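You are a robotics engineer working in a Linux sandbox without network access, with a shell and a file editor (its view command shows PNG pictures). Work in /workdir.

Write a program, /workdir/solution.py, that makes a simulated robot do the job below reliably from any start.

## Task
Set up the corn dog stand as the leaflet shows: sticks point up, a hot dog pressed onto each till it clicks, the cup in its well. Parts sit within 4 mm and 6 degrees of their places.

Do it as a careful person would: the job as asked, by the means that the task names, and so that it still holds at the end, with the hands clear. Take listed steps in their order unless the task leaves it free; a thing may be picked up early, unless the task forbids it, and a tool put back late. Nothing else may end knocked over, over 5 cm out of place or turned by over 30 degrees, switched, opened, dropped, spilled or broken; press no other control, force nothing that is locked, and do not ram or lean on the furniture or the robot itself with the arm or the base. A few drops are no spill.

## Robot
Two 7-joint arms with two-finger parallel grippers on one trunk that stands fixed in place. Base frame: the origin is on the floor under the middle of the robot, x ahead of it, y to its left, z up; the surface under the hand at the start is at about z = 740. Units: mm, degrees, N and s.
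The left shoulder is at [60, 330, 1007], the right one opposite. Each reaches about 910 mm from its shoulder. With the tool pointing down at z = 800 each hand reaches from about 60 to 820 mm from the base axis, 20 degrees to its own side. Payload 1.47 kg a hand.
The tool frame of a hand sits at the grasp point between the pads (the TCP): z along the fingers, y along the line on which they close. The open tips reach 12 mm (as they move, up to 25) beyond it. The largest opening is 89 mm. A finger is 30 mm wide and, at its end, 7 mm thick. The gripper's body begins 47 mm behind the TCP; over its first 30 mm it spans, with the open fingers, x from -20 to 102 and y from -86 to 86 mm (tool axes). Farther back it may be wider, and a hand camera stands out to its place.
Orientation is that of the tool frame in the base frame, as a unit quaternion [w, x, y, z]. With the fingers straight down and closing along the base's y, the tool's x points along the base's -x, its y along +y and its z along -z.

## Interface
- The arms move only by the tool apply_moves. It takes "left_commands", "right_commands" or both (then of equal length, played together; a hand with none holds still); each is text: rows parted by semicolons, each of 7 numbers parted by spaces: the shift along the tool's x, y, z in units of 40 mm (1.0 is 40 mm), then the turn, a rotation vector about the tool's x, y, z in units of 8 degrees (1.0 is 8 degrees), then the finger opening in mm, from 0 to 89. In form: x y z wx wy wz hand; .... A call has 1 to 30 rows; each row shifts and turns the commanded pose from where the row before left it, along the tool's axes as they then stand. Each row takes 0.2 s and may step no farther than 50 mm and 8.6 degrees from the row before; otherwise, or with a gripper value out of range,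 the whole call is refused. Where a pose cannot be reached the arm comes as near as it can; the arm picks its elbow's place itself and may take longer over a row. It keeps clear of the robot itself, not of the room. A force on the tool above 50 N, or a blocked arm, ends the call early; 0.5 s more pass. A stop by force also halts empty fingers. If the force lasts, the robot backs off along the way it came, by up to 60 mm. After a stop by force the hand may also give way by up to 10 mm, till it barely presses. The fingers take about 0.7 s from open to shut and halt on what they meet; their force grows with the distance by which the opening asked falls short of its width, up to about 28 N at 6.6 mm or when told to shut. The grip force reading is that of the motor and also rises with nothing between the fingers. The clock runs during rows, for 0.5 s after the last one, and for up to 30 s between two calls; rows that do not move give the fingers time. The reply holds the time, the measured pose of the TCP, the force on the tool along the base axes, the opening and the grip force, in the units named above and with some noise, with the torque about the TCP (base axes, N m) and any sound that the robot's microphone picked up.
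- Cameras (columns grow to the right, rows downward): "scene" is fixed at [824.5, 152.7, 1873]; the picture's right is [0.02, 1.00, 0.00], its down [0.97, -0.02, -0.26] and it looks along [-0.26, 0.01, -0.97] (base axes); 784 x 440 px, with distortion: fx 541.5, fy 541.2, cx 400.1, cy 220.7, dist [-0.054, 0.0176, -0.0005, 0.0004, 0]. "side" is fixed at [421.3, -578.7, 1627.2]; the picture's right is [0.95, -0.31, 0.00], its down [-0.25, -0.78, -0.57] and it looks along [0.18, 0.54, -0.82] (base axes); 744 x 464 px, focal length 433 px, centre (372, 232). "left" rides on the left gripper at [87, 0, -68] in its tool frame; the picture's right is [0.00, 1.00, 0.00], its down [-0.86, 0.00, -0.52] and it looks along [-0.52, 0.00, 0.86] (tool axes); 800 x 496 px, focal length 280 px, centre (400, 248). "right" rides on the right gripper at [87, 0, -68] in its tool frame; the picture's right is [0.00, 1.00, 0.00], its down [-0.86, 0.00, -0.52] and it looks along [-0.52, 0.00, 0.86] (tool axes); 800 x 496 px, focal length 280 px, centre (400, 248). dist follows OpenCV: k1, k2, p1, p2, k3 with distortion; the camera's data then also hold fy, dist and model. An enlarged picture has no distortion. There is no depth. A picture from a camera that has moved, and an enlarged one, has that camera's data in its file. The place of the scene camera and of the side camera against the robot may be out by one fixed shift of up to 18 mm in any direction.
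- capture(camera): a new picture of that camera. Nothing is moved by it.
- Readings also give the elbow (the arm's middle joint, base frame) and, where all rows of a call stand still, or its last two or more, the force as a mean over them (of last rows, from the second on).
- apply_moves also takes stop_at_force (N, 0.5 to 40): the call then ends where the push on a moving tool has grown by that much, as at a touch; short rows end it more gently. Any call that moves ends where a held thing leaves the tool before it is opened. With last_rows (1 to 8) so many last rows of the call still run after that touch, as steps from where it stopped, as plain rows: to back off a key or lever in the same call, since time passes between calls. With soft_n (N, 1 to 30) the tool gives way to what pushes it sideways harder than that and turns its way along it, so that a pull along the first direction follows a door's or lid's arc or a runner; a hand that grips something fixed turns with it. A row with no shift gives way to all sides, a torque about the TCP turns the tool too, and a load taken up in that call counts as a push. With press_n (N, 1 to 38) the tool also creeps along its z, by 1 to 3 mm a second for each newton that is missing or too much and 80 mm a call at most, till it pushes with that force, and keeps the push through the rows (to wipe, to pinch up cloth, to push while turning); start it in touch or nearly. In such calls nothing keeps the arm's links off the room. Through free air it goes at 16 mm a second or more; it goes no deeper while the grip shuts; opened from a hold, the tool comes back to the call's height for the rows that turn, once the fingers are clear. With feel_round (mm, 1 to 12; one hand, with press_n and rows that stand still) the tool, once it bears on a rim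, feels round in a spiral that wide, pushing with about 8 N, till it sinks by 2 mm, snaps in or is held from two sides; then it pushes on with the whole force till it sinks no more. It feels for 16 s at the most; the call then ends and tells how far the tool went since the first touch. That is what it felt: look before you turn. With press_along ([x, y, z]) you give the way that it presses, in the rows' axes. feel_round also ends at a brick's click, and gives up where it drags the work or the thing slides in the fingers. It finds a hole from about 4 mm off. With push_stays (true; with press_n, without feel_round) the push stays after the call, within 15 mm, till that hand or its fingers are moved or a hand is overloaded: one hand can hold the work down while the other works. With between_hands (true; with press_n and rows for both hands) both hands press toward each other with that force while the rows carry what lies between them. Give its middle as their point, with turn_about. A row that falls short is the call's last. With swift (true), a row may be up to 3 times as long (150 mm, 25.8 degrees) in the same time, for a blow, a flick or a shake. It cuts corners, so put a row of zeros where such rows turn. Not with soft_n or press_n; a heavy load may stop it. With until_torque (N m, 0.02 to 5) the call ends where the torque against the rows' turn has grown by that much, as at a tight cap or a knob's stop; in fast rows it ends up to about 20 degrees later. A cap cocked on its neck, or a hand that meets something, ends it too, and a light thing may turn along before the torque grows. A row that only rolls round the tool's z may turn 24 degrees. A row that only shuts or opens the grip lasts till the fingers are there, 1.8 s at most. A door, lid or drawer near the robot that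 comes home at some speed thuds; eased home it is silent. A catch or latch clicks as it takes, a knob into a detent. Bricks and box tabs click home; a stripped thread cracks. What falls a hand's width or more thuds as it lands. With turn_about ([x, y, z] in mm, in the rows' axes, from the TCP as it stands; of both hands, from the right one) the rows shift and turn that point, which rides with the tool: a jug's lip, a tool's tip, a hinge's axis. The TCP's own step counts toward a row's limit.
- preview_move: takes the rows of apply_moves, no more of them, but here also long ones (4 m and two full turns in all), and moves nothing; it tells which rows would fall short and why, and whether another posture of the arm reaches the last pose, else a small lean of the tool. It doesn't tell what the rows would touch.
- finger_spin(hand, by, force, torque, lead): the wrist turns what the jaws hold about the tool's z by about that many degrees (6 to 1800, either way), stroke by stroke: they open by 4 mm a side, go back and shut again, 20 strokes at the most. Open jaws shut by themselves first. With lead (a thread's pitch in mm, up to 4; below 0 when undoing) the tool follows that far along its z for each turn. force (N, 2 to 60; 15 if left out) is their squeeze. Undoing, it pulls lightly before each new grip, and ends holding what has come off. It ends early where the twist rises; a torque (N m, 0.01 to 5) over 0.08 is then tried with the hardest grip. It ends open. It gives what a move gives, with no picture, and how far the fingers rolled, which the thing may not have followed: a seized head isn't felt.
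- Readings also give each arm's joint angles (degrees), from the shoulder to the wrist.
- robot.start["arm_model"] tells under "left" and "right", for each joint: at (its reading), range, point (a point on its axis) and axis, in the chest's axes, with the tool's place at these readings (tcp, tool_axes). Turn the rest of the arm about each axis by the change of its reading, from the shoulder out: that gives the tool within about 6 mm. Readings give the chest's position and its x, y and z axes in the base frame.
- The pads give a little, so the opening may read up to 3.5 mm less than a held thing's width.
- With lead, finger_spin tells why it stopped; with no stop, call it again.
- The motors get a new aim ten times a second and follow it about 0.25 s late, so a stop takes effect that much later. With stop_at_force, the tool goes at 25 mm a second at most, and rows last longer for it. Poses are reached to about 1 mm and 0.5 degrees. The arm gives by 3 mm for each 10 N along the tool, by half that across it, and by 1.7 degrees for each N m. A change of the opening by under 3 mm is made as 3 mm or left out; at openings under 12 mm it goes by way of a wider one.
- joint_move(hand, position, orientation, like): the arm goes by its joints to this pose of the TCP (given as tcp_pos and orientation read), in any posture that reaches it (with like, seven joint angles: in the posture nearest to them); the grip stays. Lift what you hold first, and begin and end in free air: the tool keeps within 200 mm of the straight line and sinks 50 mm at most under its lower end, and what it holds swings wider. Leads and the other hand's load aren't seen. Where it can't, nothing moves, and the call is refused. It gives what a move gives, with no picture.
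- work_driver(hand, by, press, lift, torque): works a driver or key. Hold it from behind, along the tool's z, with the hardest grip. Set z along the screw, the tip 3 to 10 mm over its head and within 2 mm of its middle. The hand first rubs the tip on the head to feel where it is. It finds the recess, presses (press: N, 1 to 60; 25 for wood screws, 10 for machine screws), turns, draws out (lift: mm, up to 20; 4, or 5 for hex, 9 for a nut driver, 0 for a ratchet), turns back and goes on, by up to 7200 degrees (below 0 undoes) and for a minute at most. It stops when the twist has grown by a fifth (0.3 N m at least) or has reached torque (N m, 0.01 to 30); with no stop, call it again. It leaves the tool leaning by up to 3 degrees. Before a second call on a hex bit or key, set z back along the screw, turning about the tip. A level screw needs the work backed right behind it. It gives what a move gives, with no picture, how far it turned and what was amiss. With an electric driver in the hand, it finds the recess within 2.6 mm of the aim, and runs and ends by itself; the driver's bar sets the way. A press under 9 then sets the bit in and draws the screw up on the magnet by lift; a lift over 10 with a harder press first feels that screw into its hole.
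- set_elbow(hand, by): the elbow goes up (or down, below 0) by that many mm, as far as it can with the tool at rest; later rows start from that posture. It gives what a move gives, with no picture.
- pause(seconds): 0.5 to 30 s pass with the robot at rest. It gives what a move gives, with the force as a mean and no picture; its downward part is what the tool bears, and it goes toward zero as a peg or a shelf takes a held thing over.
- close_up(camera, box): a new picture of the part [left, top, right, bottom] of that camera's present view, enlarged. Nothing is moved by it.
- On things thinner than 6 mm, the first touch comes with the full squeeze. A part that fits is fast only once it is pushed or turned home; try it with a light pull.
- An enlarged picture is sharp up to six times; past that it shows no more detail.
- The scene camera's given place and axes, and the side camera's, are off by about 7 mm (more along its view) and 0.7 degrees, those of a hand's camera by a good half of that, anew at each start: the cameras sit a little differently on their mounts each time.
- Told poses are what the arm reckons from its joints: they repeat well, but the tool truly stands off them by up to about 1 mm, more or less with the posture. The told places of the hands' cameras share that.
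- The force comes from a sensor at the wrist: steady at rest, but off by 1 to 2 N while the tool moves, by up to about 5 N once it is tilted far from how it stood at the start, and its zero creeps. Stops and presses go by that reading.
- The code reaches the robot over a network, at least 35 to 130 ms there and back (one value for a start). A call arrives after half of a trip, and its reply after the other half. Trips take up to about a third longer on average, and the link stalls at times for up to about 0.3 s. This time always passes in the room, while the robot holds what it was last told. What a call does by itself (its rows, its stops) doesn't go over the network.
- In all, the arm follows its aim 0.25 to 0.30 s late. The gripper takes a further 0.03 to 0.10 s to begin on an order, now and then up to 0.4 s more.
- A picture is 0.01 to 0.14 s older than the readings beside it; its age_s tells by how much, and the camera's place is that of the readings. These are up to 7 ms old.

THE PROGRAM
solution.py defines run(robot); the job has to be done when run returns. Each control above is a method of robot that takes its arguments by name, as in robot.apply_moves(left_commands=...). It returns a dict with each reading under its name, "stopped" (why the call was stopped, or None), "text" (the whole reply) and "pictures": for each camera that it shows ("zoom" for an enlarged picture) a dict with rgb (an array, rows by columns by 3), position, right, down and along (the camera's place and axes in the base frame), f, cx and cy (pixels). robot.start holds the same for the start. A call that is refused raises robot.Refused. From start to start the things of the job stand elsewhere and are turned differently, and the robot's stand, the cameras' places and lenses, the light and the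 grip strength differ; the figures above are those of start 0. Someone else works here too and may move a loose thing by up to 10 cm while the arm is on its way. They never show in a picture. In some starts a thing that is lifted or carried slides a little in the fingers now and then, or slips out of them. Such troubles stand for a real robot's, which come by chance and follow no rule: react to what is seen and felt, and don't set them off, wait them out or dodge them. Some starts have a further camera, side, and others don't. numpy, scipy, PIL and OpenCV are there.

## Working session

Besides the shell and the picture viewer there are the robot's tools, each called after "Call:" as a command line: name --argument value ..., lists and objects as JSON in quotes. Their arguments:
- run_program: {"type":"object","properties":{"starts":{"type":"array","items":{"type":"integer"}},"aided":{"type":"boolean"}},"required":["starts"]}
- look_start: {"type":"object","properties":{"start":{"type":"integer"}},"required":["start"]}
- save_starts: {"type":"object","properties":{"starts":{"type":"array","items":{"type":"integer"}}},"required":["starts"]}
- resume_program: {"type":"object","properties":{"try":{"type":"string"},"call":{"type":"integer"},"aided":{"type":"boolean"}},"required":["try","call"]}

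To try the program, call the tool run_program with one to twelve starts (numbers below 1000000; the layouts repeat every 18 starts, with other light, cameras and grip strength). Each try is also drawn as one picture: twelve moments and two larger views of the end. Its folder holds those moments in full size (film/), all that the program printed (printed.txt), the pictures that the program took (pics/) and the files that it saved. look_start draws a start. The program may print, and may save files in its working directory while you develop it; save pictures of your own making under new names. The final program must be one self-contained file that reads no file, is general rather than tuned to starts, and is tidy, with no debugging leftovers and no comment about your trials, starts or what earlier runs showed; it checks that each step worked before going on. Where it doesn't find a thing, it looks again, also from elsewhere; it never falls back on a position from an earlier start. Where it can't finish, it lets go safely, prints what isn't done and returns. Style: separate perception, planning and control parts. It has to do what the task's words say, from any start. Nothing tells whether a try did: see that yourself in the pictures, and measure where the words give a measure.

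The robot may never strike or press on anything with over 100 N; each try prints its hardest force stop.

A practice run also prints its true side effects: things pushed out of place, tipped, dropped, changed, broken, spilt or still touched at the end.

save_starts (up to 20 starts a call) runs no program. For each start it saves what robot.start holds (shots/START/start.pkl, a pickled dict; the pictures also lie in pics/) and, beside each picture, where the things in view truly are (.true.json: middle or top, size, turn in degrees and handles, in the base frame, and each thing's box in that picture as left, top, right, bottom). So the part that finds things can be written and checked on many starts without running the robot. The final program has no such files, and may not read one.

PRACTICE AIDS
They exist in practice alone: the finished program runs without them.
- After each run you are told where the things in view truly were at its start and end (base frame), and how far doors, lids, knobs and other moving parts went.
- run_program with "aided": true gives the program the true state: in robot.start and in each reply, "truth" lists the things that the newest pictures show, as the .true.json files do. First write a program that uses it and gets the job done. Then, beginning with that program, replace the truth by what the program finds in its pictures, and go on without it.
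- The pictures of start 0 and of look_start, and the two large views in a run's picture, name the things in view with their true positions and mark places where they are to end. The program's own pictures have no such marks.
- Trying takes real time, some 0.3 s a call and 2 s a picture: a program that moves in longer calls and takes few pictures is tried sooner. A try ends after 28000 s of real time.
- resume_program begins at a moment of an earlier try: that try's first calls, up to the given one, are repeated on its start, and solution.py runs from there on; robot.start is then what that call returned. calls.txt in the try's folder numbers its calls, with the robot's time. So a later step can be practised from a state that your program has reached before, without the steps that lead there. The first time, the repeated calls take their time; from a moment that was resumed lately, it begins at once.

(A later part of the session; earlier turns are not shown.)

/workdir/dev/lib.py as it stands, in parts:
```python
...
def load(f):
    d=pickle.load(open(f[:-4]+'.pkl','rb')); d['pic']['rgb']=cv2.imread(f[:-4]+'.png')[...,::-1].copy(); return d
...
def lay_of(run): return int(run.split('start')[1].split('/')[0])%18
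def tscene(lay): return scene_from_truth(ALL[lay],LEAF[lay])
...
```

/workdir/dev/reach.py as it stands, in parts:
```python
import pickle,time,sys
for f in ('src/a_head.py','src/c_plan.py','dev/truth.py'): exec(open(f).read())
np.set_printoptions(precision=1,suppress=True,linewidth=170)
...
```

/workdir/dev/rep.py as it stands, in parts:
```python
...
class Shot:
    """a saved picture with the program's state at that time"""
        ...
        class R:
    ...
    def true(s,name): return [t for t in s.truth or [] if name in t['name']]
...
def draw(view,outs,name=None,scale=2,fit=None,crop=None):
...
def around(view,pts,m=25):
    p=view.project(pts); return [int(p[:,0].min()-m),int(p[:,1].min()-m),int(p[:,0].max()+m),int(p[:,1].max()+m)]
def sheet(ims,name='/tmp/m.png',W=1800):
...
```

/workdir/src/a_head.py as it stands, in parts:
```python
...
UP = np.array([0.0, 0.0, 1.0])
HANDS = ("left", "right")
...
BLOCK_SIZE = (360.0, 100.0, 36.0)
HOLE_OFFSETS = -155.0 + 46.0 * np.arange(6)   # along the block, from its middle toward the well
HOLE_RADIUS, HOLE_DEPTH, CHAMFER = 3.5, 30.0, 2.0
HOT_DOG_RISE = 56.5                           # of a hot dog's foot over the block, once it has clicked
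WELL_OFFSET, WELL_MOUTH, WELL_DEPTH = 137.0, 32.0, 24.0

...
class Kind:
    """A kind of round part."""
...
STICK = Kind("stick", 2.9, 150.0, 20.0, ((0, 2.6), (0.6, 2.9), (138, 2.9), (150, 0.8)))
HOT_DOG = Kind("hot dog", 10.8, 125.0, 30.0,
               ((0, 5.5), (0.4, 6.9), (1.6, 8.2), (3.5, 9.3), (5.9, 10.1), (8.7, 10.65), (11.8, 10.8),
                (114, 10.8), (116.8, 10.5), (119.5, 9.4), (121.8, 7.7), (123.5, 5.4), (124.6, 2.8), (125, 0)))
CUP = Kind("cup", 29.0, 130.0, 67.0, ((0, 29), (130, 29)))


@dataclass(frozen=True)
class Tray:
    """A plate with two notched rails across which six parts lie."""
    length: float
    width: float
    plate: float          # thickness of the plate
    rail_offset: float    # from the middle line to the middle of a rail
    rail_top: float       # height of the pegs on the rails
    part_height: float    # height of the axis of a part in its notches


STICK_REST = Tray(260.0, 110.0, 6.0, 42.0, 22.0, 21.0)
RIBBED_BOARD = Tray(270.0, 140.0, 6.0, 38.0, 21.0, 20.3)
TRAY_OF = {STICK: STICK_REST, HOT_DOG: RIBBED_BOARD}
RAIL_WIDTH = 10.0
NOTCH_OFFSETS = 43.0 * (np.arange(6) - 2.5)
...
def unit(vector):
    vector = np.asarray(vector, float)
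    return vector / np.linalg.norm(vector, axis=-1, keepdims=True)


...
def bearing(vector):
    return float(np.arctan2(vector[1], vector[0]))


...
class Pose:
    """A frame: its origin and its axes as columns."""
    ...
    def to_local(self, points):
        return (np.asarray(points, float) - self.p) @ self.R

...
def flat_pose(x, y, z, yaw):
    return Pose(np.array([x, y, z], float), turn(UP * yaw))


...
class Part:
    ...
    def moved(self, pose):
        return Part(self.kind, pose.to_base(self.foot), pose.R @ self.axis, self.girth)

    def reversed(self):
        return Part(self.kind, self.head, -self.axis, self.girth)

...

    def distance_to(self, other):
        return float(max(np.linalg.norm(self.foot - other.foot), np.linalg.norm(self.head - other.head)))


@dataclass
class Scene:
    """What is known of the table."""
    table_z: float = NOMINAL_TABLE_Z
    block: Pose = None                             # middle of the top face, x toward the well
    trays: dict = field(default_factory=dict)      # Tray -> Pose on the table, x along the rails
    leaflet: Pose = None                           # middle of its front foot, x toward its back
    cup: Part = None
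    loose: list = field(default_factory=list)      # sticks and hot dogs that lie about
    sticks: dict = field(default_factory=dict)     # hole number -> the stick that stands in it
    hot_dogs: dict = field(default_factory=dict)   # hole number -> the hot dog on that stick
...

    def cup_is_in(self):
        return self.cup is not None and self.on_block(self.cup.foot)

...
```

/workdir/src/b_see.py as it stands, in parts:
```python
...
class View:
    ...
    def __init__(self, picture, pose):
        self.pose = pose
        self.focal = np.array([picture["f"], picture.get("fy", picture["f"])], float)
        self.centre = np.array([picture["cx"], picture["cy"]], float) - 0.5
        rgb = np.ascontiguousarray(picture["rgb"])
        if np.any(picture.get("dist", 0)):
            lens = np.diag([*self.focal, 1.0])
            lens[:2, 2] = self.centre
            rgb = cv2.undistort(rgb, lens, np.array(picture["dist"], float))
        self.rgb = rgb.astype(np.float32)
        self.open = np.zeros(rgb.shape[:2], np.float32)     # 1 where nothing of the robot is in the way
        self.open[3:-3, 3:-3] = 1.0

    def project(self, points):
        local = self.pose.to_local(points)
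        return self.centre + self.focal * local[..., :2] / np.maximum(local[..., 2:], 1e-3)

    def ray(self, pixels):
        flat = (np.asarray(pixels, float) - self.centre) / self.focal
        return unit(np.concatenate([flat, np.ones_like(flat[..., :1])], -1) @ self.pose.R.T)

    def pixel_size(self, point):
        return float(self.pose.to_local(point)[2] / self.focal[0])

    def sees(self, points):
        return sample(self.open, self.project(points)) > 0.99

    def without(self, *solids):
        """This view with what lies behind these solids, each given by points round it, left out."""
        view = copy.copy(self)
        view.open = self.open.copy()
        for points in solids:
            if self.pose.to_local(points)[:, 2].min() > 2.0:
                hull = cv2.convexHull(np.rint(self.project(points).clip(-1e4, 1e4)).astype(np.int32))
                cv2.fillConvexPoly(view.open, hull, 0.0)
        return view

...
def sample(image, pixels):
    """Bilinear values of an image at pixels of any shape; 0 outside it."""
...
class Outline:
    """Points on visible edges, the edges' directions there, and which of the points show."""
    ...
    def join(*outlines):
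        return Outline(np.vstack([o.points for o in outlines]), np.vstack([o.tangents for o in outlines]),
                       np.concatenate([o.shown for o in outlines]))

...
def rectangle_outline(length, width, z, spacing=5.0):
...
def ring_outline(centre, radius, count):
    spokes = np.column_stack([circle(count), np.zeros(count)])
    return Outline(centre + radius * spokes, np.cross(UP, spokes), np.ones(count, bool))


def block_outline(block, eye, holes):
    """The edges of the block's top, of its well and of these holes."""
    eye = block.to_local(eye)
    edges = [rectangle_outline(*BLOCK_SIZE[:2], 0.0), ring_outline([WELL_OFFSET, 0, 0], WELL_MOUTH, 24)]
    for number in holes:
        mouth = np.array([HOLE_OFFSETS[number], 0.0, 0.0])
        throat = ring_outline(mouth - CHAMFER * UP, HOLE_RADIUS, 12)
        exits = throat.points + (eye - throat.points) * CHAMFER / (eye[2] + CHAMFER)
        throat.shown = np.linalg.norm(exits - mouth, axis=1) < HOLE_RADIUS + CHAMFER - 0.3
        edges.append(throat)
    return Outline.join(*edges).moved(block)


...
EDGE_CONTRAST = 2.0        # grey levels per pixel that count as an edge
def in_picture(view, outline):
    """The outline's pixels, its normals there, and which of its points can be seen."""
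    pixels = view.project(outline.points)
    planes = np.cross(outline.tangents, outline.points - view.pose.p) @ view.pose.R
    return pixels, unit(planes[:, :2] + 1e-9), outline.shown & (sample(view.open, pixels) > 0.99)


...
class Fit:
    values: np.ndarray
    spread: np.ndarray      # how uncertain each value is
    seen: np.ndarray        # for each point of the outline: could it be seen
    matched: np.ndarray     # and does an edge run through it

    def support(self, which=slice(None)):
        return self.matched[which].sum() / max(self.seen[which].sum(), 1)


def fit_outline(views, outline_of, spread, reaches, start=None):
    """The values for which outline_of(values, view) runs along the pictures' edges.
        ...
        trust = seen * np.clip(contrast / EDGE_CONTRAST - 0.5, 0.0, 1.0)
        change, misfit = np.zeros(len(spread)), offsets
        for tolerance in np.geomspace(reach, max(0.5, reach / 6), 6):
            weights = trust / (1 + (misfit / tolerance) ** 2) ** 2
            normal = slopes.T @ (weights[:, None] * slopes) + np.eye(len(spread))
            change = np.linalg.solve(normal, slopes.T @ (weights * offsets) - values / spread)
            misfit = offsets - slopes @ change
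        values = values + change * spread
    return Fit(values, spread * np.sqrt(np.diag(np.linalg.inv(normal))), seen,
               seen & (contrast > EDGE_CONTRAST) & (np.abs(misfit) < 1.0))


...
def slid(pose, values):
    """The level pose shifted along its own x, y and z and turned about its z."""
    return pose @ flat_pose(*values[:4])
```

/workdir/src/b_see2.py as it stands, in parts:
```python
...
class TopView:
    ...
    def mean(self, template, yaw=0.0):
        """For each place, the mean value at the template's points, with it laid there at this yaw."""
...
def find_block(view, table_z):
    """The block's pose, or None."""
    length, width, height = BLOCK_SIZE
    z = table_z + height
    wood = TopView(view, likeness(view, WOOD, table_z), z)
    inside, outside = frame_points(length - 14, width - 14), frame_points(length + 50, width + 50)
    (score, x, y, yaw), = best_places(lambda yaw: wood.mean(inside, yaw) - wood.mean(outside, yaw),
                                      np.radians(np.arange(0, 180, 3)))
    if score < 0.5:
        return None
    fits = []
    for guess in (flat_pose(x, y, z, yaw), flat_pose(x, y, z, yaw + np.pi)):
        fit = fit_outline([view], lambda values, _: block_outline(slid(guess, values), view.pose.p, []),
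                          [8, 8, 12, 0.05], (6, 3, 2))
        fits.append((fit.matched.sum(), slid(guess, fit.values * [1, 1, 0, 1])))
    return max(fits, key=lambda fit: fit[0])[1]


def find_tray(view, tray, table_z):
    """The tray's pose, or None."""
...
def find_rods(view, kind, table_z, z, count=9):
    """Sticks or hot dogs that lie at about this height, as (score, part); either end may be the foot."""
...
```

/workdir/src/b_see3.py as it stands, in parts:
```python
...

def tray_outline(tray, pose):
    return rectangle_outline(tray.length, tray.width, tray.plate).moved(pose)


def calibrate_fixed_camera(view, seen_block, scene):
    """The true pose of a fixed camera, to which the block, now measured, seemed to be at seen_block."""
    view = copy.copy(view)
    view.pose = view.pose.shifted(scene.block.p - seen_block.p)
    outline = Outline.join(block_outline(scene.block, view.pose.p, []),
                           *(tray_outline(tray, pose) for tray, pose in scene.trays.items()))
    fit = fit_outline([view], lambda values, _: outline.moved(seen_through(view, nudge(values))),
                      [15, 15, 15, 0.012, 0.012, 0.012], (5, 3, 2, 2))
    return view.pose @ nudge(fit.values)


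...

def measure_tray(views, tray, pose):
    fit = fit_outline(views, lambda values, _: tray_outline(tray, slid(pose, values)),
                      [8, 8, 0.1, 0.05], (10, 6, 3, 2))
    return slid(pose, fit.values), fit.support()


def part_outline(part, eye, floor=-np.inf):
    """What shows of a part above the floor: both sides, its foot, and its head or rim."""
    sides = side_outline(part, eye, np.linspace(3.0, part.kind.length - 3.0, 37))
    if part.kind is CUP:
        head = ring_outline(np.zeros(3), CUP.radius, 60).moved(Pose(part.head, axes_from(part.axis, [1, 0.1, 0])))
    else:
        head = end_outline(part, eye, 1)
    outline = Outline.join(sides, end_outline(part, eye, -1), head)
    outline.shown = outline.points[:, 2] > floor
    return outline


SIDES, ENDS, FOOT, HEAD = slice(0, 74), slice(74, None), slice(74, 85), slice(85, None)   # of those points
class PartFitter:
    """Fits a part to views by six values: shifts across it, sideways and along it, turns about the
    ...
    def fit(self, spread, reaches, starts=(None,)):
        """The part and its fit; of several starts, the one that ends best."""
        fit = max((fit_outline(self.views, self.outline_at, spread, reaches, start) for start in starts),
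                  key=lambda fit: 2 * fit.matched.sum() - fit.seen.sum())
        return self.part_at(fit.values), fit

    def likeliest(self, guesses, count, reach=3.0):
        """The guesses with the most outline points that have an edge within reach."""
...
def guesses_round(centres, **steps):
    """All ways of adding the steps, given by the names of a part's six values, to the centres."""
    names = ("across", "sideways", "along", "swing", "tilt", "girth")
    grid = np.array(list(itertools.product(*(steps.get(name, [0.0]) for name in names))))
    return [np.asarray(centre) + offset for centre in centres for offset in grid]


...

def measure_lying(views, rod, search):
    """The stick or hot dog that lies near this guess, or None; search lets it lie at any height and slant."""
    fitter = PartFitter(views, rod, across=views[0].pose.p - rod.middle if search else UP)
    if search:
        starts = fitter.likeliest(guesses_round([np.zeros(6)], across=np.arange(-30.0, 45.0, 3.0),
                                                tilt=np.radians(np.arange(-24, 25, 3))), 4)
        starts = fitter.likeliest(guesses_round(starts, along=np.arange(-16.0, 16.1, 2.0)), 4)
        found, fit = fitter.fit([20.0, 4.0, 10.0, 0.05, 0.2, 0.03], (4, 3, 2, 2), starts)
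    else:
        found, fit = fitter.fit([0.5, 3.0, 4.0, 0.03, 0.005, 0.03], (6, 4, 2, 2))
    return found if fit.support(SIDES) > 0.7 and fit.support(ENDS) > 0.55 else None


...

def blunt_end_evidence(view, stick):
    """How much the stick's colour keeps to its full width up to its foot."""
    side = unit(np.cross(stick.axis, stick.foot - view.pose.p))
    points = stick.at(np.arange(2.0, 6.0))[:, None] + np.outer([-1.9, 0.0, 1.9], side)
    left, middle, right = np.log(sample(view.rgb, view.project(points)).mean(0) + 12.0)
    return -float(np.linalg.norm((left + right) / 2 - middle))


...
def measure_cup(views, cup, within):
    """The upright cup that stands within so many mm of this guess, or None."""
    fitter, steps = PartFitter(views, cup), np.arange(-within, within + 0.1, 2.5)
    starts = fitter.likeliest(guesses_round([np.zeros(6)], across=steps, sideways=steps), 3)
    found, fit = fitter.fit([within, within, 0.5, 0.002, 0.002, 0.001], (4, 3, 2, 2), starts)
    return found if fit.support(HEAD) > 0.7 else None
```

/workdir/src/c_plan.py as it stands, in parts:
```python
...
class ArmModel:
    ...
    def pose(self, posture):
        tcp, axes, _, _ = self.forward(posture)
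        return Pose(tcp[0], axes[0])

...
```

```bash
cd /workdir && python - <<'EOF'
import re
def sub(f,a,b,cnt=1):
    s=open(f).read(); assert s.count(a)>=1,(f,a); assert cnt==0 or s.count(a)==cnt,(f,a,s.count(a)); open(f,'w').write(s.replace(a,b))
A='src/a_head.py'
sub(A,"WELL_OFFSET, WELL_MOUTH, WELL_DEPTH = 137.0, 32.0, 24.0","WELL_OFFSET, WELL_RADIUS, WELL_DEPTH = 137.0, 29.6, 24.0")
sub(A,'''CUP = Kind("cup", 29.0, 130.0, 67.0, ((0, 29), (130, 29)))
''','''CUP = Kind("cup", 29.0, 130.0, 67.0, ((0, 29), (130, 29)))
CUP_MOUTH = 27.5                              # its inner radius
''')
sub(A,'''    def distance_to(self, other):
        return float(max(np.linalg.norm(self.foot - other.foot), np.linalg.norm(self.head - other.head)))
''','''    def distance_to(self, other):
        return float(max(np.linalg.norm(self.foot - other.foot), np.linalg.norm(self.head - other.head)))

    def hides(self, eye, points, margin=0.7):
        """Which of the points lie behind the part, seen from the eye."""
        start, rays = eye - self.foot, points - eye
        height, climbs = start @ self.axis, rays @ self.axis + 1e-9
        start, rays = start - height * self.axis, rays - np.outer(climbs, self.axis)
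        a, b = (rays ** 2).sum(1) + 1e-9, rays @ start
        root = np.sqrt(np.maximum(b ** 2 - a * (start @ start - (self.kind.radius + margin) ** 2), 0.0))
        ends = (np.array([[-margin], [self.kind.length + margin]]) - height) / climbs
        return (np.maximum((-b - root) / a, ends.min(0)).clip(0.0)
                < np.minimum((-b + root) / a, ends.max(0)).clip(None, 1.0))
''')
sub(A,'''    def cup_is_in(self):''','''    def in_notch(self, rod):
        tray = TRAY_OF[rod.kind]
        ends = self.trays[tray].to_local([rod.foot, rod.head])
        return abs(ends[:, 1].mean()) < 30.0 and np.abs(ends[:, :1] - NOTCH_OFFSETS).max(0).min() < 7.0

    def cup_is_in(self):''')
B='src/b_see.py'
sub(B,'''        self.open[3:-3, 3:-3] = 1.0
''','''        self.open[3:-3, 3:-3] = 1.0
        self.blockers = ()
''')
sub(B,'''    def pixel_size(self, point):
        return float(self.pose.to_local(point)[2] / self.focal[0])

    def sees(self, points):
        return sample(self.open, self.project(points)) > 0.99
''','''    def sees(self, points):
        seen = sample(self.open, self.project(points)) > 0.99
        for part in self.blockers:
            seen &= ~part.hides(self.pose.p, points)
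        return seen

    def among(self, parts):
        """This view, with these parts hiding what lies behind them."""
        view = copy.copy(self)
        view.blockers = parts
        return view
''')
sub(B,'''    def ray(self, pixels):
        flat = (np.asarray(pixels, float) - self.centre) / self.focal
        return unit(np.concatenate([flat, np.ones_like(flat[..., :1])], -1) @ self.pose.R.T)

''','')
sub(B,'''    edges = [rectangle_outline(*BLOCK_SIZE[:2], 0.0), ring_outline([WELL_OFFSET, 0, 0], WELL_MOUTH, 24)]
    for number in holes:
        mouth = np.array([HOLE_OFFSETS[number], 0.0, 0.0])
        throat = ring_outline(mouth - CHAMFER * UP, HOLE_RADIUS, 12)
        exits = throat.points + (eye - throat.points) * CHAMFER / (eye[2] + CHAMFER)
        throat.shown = np.linalg.norm(exits - mouth, axis=1) < HOLE_RADIUS + CHAMFER - 0.3
        edges.append(throat)
    return Outline.join(*edges).moved(block)
''','''    edges = [rectangle_outline(*BLOCK_SIZE[:2], 0.0)]
    for offset, radius, count in [(WELL_OFFSET, WELL_RADIUS, 36), *((HOLE_OFFSETS[n], HOLE_RADIUS, 12) for n in holes)]:
        mouth = np.array([offset, 0.0, 0.0])
        throat = ring_outline(mouth - CHAMFER * UP, radius, count)
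        exits = throat.points + (eye - throat.points) * CHAMFER / (eye[2] + CHAMFER)
        throat.shown = np.linalg.norm(exits - mouth, axis=1) < radius + CHAMFER - 0.3
        edges.append(throat)
    return Outline.join(*edges).moved(block)


def tray_outline(tray, pose, with_rails):
    """The edges of the tray's plate, and those of its rails."""
    rail = rectangle_outline(tray.length, RAIL_WIDTH, tray.rail_floor)
    rails = [rail.moved(flat_pose(0.0, way * tray.rail_offset, 0.0, 0.0)) for way in (1, -1) if with_rails]
    return Outline.join(rectangle_outline(tray.length, tray.width, tray.plate), *rails).moved(pose)
''')
sub(B,'''    return pixels, unit(planes[:, :2] + 1e-9), outline.shown & (sample(view.open, pixels) > 0.99)''','''    return pixels, unit(planes[:, :2] + 1e-9), outline.shown & view.sees(outline.points)''')
sub(B,'''    spread: np.ndarray      # how uncertain each value is
    seen: np.ndarray        # for each point of the outline: could it be seen
    matched: np.ndarray     # and does an edge run through it

    def support(self, which=slice(None)):
        return self.matched[which].sum() / max(self.seen[which].sum(), 1)
''','''    seen: np.ndarray        # for each view and each point of the outline: could it be seen
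    matched: np.ndarray     # and does an edge run through it

    def support(self, which=slice(None)):
        return self.matched[:, which].sum() / max(self.seen[:, which].sum(), 1)

    def merit(self):
        return 2 * self.matched.sum() - self.seen.sum()
''')
sub(B,'''    return Fit(values, spread * np.sqrt(np.diag(np.linalg.inv(normal))), seen,
               seen & (contrast > EDGE_CONTRAST) & (np.abs(misfit) < 1.0))''','''    slack = 1.0 if len(views) == 1 else 1.5      # views from different postures agree a little less
    matched = seen & (contrast > EDGE_CONTRAST) & (np.abs(misfit) < slack)
    return Fit(values, seen.reshape(len(views), -1), matched.reshape(len(views), -1))''')
sub(A,'''    rail_top: float       # height of the pegs on the rails
''','''    rail_floor: float     # height of the rails
    rail_top: float       # height of the pegs on them
''')
sub(A,"Tray(260.0, 110.0, 6.0, 42.0, 22.0, 21.0)","Tray(260.0, 110.0, 6.0, 42.0, 18.0, 22.0, 21.0)")
sub(A,"Tray(270.0, 140.0, 6.0, 38.0, 21.0, 20.3)","Tray(270.0, 140.0, 6.0, 38.0, 9.5, 21.0, 20.3)")
C='src/b_see2.py'
sub(C,'''        fits.append((fit.matched.sum(), slid(guess, fit.values * [1, 1, 0, 1])))''','''        fits.append((fit.merit(), slid(guess, fit.values * [1, 1, 0, 1])))''')
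D='src/b_see3.py'
sub(D,'''def tray_outline(tray, pose):
    return rectangle_outline(tray.length, tray.width, tray.plate).moved(pose)


''','')
sub(D,"*(tray_outline(tray, pose) for tray","*(tray_outline(tray, pose, False) for tray")
sub(D,'''def measure_tray(views, tray, pose):
    fit = fit_outline(views, lambda values, _: tray_outline(tray, slid(pose, values)),
                      [8, 8, 0.1, 0.05], (10, 6, 3, 2))
    return slid(pose, fit.values), fit.support()
''','''def measure_tray(view, tray, pose):
    starts = [[x, y, 0.0, 0.0] for x in (-5.0, 5.0) for y in (-5.0, 0.0, 5.0)]
    fit = max((fit_outline([view], lambda values, _: tray_outline(tray, slid(pose, values), tray is STICK_REST),
                           [8, 8, 0.1, 0.05], (6, 4, 2, 2), start) for start in starts), key=Fit.merit)
    return slid(pose, fit.values), fit.support()
''')
sub(D,"head = ring_outline(np.zeros(3), CUP.radius, 60)","head = ring_outline(np.zeros(3), CUP_MOUTH, 60)")
sub(D,'''for start in starts),
                  key=lambda fit: 2 * fit.matched.sum() - fit.seen.sum())''','''for start in starts),
                  key=Fit.merit)''')
sub(D,'''    return found if fit.support(HEAD) > 0.7 else None''','''    return found if fit.support(HEAD) > 0.55 else None''')
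s=open(D).read()
i=s.index('def measure_lying'); j=s.index('def blunt_end_evidence')
s=s[:i]+'''def measure_lying(view, rod, within):
    """The stick or hot dog that lies at this guess's height and within so many mm of it, or None."""
    fitter = PartFitter([view], rod, across=UP)
    starts = fitter.likeliest(guesses_round([np.zeros(6)], sideways=np.arange(-3.0, 3.1, 1.5),
                                            swing=np.radians([-2, 0, 2])), 2)
    starts = [fitter.fit([0.3, 3.0, 0.01, 0.03, 0.003, 0.03], (4, 2), starts)[1].values]
    starts = fitter.likeliest(guesses_round(starts, along=np.arange(-within, within + 0.1, 1.0)), 3, 2.0)
    found, fit = fitter.fit([0.3, 3.0, within, 0.03, 0.003, 0.03], (3, 2, 2), starts)
    return found if fit.support(SIDES) > 0.7 and fit.support(ENDS) > 0.45 else None


def measure_stray(views, rod):
    """The stick or hot dog that lies at any height and slant where the first view shows this guess, or None."""
    fitter = PartFitter(views, rod, across=views[0].pose.p - rod.middle)
    starts = fitter.likeliest(guesses_round([np.zeros(6)], across=np.arange(-30.0, 45.0, 3.0),
                                            tilt=np.radians(np.arange(-24, 25, 3))), 4)
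    starts = fitter.likeliest(guesses_round(starts, along=np.arange(-16.0, 16.1, 2.0)), 4)
    found, fit = fitter.fit([20.0, 4.0, 10.0, 0.05, 0.2, 0.03], (4, 3, 2, 2), starts)
    return found if fit.support(SIDES) > 0.65 and fit.support(ENDS) > 0.45 else None


def foot_evidence(views, rod):
    """Above 1 if the rod's foot is plainly its blunt or bored end, below -1 if its head is."""
    evidence = blunt_end_evidence if rod.kind is STICK else bore_evidence
    return sum(evidence(view, rod) - evidence(view, rod.reversed()) for view in views)


'''+s[j:]
open(D,'w').write(s)
EOF
cat > /tmp/a.py <<'EOF'
exec(open('/workdir/dev/lib.py').read())
# stick polarity evidence and tray fits in the older pictures
for run in ['008_start%d'%i for i in range(1,7)]:
    sc=tscene(lay_of(run))
    for f in sorted(glob.glob(f'runs/{run}/*.png')):
        if not any(t in f for t in ('tray','rest','board','rods','top')): continue
        print(f)
    break
print(sorted(set(f.split('_')[-1] for f in glob.glob('runs/008_start2/*.png'))))
EOF
OMP_NUM_THREADS=1 python /tmp/a.py
```

```text
['above.png', 'abovez.png', 'away.png', 'calib.png', 'check.png', 'cup.png', 'end.png', 'gripped.png', 'hover.png', 'scene.png', 'side.png', 'slipz.png', 'start2/film.png']
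```

```bash
cd /workdir && cat > /tmp/a.py <<'EOF'
exec(open('/workdir/dev/rep.py').read())
M={h:Pose(*pickle.load(open(f'/tmp/mount_{h}.pkl','rb'))) for h in HANDS}
np.set_printoptions(precision=2)
for n in (6,15,16,19,20,26,27,29,30):
    s=Shot('012',n,M); kind=STICK if s.camera=='left' else HOT_DOG; tray=TRAY_OF[kind]
    rough=find_tray(s.view,tray,740); t=time.time(); p,sup=measure_tray(s.view,tray,rough); print(n,rough.p,p.p,round(np.degrees(bearing(p.R[:,0])),1),round(sup,2),round(time.time()-t,1))
    out=[]
    for sc,g in find_rods(s.view,kind,740,740+tray.part_height):
        if sc<.3: continue
        r=measure_lying(s.view,g,20)
        if r is None: out.append('None'); continue
        if r.axis[1]>0: r=measure_lying(s.view,r.reversed(),5) or r.reversed()
        T=min(s.true(kind.name),key=lambda t:np.linalg.norm(t['centre']-r.middle))
        out.append('%.1f %.1f e%.2f'%(*(r.middle-T['centre'])[:2],foot_evidence([s.view],r)))
    print('   ',' | '.join(out))
EOF
OMP_NUM_THREADS=1 python /tmp/a.py
```

```text
6 [ 680. -244.  740.] [ 681.63 -242.17  739.91] 0.9 1.0 0.0
    0.7 1.4 e0.00 | 0.8 1.0 e0.00 | 0.7 1.6 e0.00 | 1.1 0.7 e0.00 | 3.3 0.7 e0.00 | 0.5 2.0 e0.00
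15 [702. 338. 740.] [699.64 337.79 739.99] -1.6 0.64 0.1
    -0.1 0.2 e0.56 | -0.1 0.5 e0.58 | None | -0.1 -0.1 e0.49 | 0.0 -0.8 e0.68 | -0.0 -0.4 e0.51
16 [708. 348. 740.] [701.58 348.44 739.99] 178.4 0.38 0.1
    1.5 1.4 e0.74 | 2.0 2.2 e0.76 | None | None | None | 0.4 1.0 e1.06
19 [702. 338. 740.] [700.88 337.47 739.98] 178.4 0.62 0.1
    0.4 0.6 e0.65 | 0.0 -0.1 e0.57 | None | -0.2 0.1 e0.69 | -0.3 -0.4 e0.76 | -0.1 -1.9 e-0.17
20 [702. 326. 740.] [710.7  328.85 740.  ] -1.0 0.33 0.1
    0.0 -0.0 e0.36 | -0.1 -2.4 e0.34 | -0.5 -2.6 e0.41 | -0.2 -2.6 e0.42 | None | 0.1 2.6 e0.26 | None | None | None
26 [704. 340. 740.] [701.14 338.61 739.96] 178.4 0.78 0.1
    1.3 1.3 e0.62 | 0.7 1.1 e0.73 | 0.9 0.8 e0.59 | 0.5 0.3 e0.75 | 0.3 0.3 e0.72 | 0.2 -0.1 e0.69
27 [702. 326. 740.] [693.86 328.4  740.01] -1.7 0.4 0.1
    -0.7 -0.4 e0.33 | -0.9 -2.6 e0.34 | -1.0 2.4 e0.32 | -0.8 -1.7 e0.37 | -0.7 -3.5 e0.45 | -0.7 -1.2 e0.42 | None | None | None
29 [702. 340. 740.] [700.81 337.81 739.96] 178.4 0.77 0.1
    0.8 0.7 e0.62 | 0.3 0.3 e0.77 | 0.4 -0.0 e0.63 | 0.0 -0.5 e0.81 | -0.1 -0.2 e0.84 | -0.1 -0.9 e0.76
30 [704. 326. 740.] [712.21 328.28 740.01] -1.5 0.34 0.1
    None | 0.3 0.3 e0.31 | 0.0 -0.9 e0.38 | 0.4 1.2 e0.20 | 0.4 -0.1 e0.29 | 0.2 -2.1 e0.53 | None | None | None
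```

```bash
cd /workdir && cat > /tmp/a.py <<'EOF'
exec(open('/workdir/dev/rep.py').read())
M={h:Pose(*pickle.load(open(f'/tmp/mount_{h}.pkl','rb'))) for h in HANDS}
np.set_printoptions(precision=2)
last=[]
_f=PartFitter.fit
def pf(s,*a,**k):
    r=_f(s,*a,**k); last[:]=r; return r
PartFitter.fit=pf
ims=[]
for n in (6,15,19):
    s=Shot('012',n,M); kind=STICK if s.camera=='left' else HOT_DOG; tray=TRAY_OF[kind]
    for sc,g in find_rods(s.view,kind,740,740+tray.part_height):
        if sc<.3: continue
        r=measure_lying(s.view,g,20); p,f=last
        T=min(s.true(kind.name),key=lambda t:np.linalg.norm(t['centre']-p.middle))
        print(n,g.middle-T['centre'],p.middle-T['centre'],p.axis,[(int(f.matched[0,w].sum()),int(f.seen[0,w].sum())) for w in (SIDES,FOOT,HEAD)],r is not None)
        if r is None or abs(p.middle-T['centre']).max()>1.8: ims.append(draw(s.view,[part_outline(p,s.view.pose.p)],None,4,f.matched[0],around(s.view,[p.foot,p.head],15)))
sheet(ims)
EOF
OMP_NUM_THREADS=1 python /tmp/a.py
```

```text
6 [-1.   4.   0.3] [0.69 3.48 0.27] [-0.02  1.   -0.  ] [(70, 74), (11, 11), (8, 11)] True
6 [0.  3.  0.3] [0.73 3.12 0.26] [-0.02  1.    0.  ] [(72, 74), (11, 11), (8, 11)] True
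6 [0.  1.  0.3] [0.63 3.7  0.26] [-0.02  1.   -0.  ] [(71, 74), (11, 11), (8, 11)] True
6 [ 1.  -2.   0.3] [1.1  2.49 0.25] [-0.02  1.    0.  ] [(73, 74), (11, 11), (8, 11)] True
6 [2.  3.  0.3] [0.43 1.97 0.28] [-0.01  1.   -0.  ] [(63, 74), (7, 11), (7, 11)] True
6 [-1.   0.   0.3] [0.46 3.98 0.26] [-0.02  1.   -0.  ] [(74, 74), (11, 11), (7, 11)] True
15 [-1.  0.  0.] [-0.11  0.89  0.  ] [ 0.03  1.   -0.  ] [(65, 74), (2, 11), (11, 11)] True
15 [ 0. -1.  0.] [-0.09  1.17 -0.02] [ 0.03  1.   -0.  ] [(68, 74), (2, 11), (11, 11)] True
15 [ 0. -4.  0.] [ 0.32  9.   -0.  ] [ 0.03  1.   -0.  ] [(71, 74), (9, 11), (0, 11)] False
15 [ 0. -6.  0.] [-0.04  0.51 -0.01] [0.03 1.   0.  ] [(62, 74), (1, 11), (11, 11)] True
15 [ -1. -18.   0.] [ 0.1  -0.32 -0.02] [ 0.03  1.   -0.  ] [(64, 74), (1, 11), (11, 11)] True
15 [-1.  3.  0.] [-0.04  0.29 -0.02] [0.03 1.   0.  ] [(61, 74), (2, 11), (11, 11)] True
19 [2. 6. 0.] [0.42 1.86 0.  ] [0.03 1.   0.  ] [(65, 74), (2, 11), (11, 11)] True
19 [-1.  4.  0.] [-0.01  0.84  0.01] [0.03 1.   0.  ] [(65, 74), (1, 11), (10, 11)] True
19 [ 1. -1.  0.] [-0.03  5.87 -0.01] [0.03 1.   0.  ] [(74, 74), (9, 11), (0, 11)] False
19 [0. 7. 0.] [-0.14  1.2   0.  ] [0.03 1.   0.  ] [(69, 74), (0, 11), (11, 11)] True
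19 [0. 6. 0.] [-0.24  0.49  0.  ] [0.03 1.   0.  ] [(68, 74), (1, 11), (11, 11)] True
19 [ 1. 18.  0.] [-0.04 -0.44  0.04] [0.03 1.   0.  ] [(49, 54), (5, 5), (10, 11)] True
```

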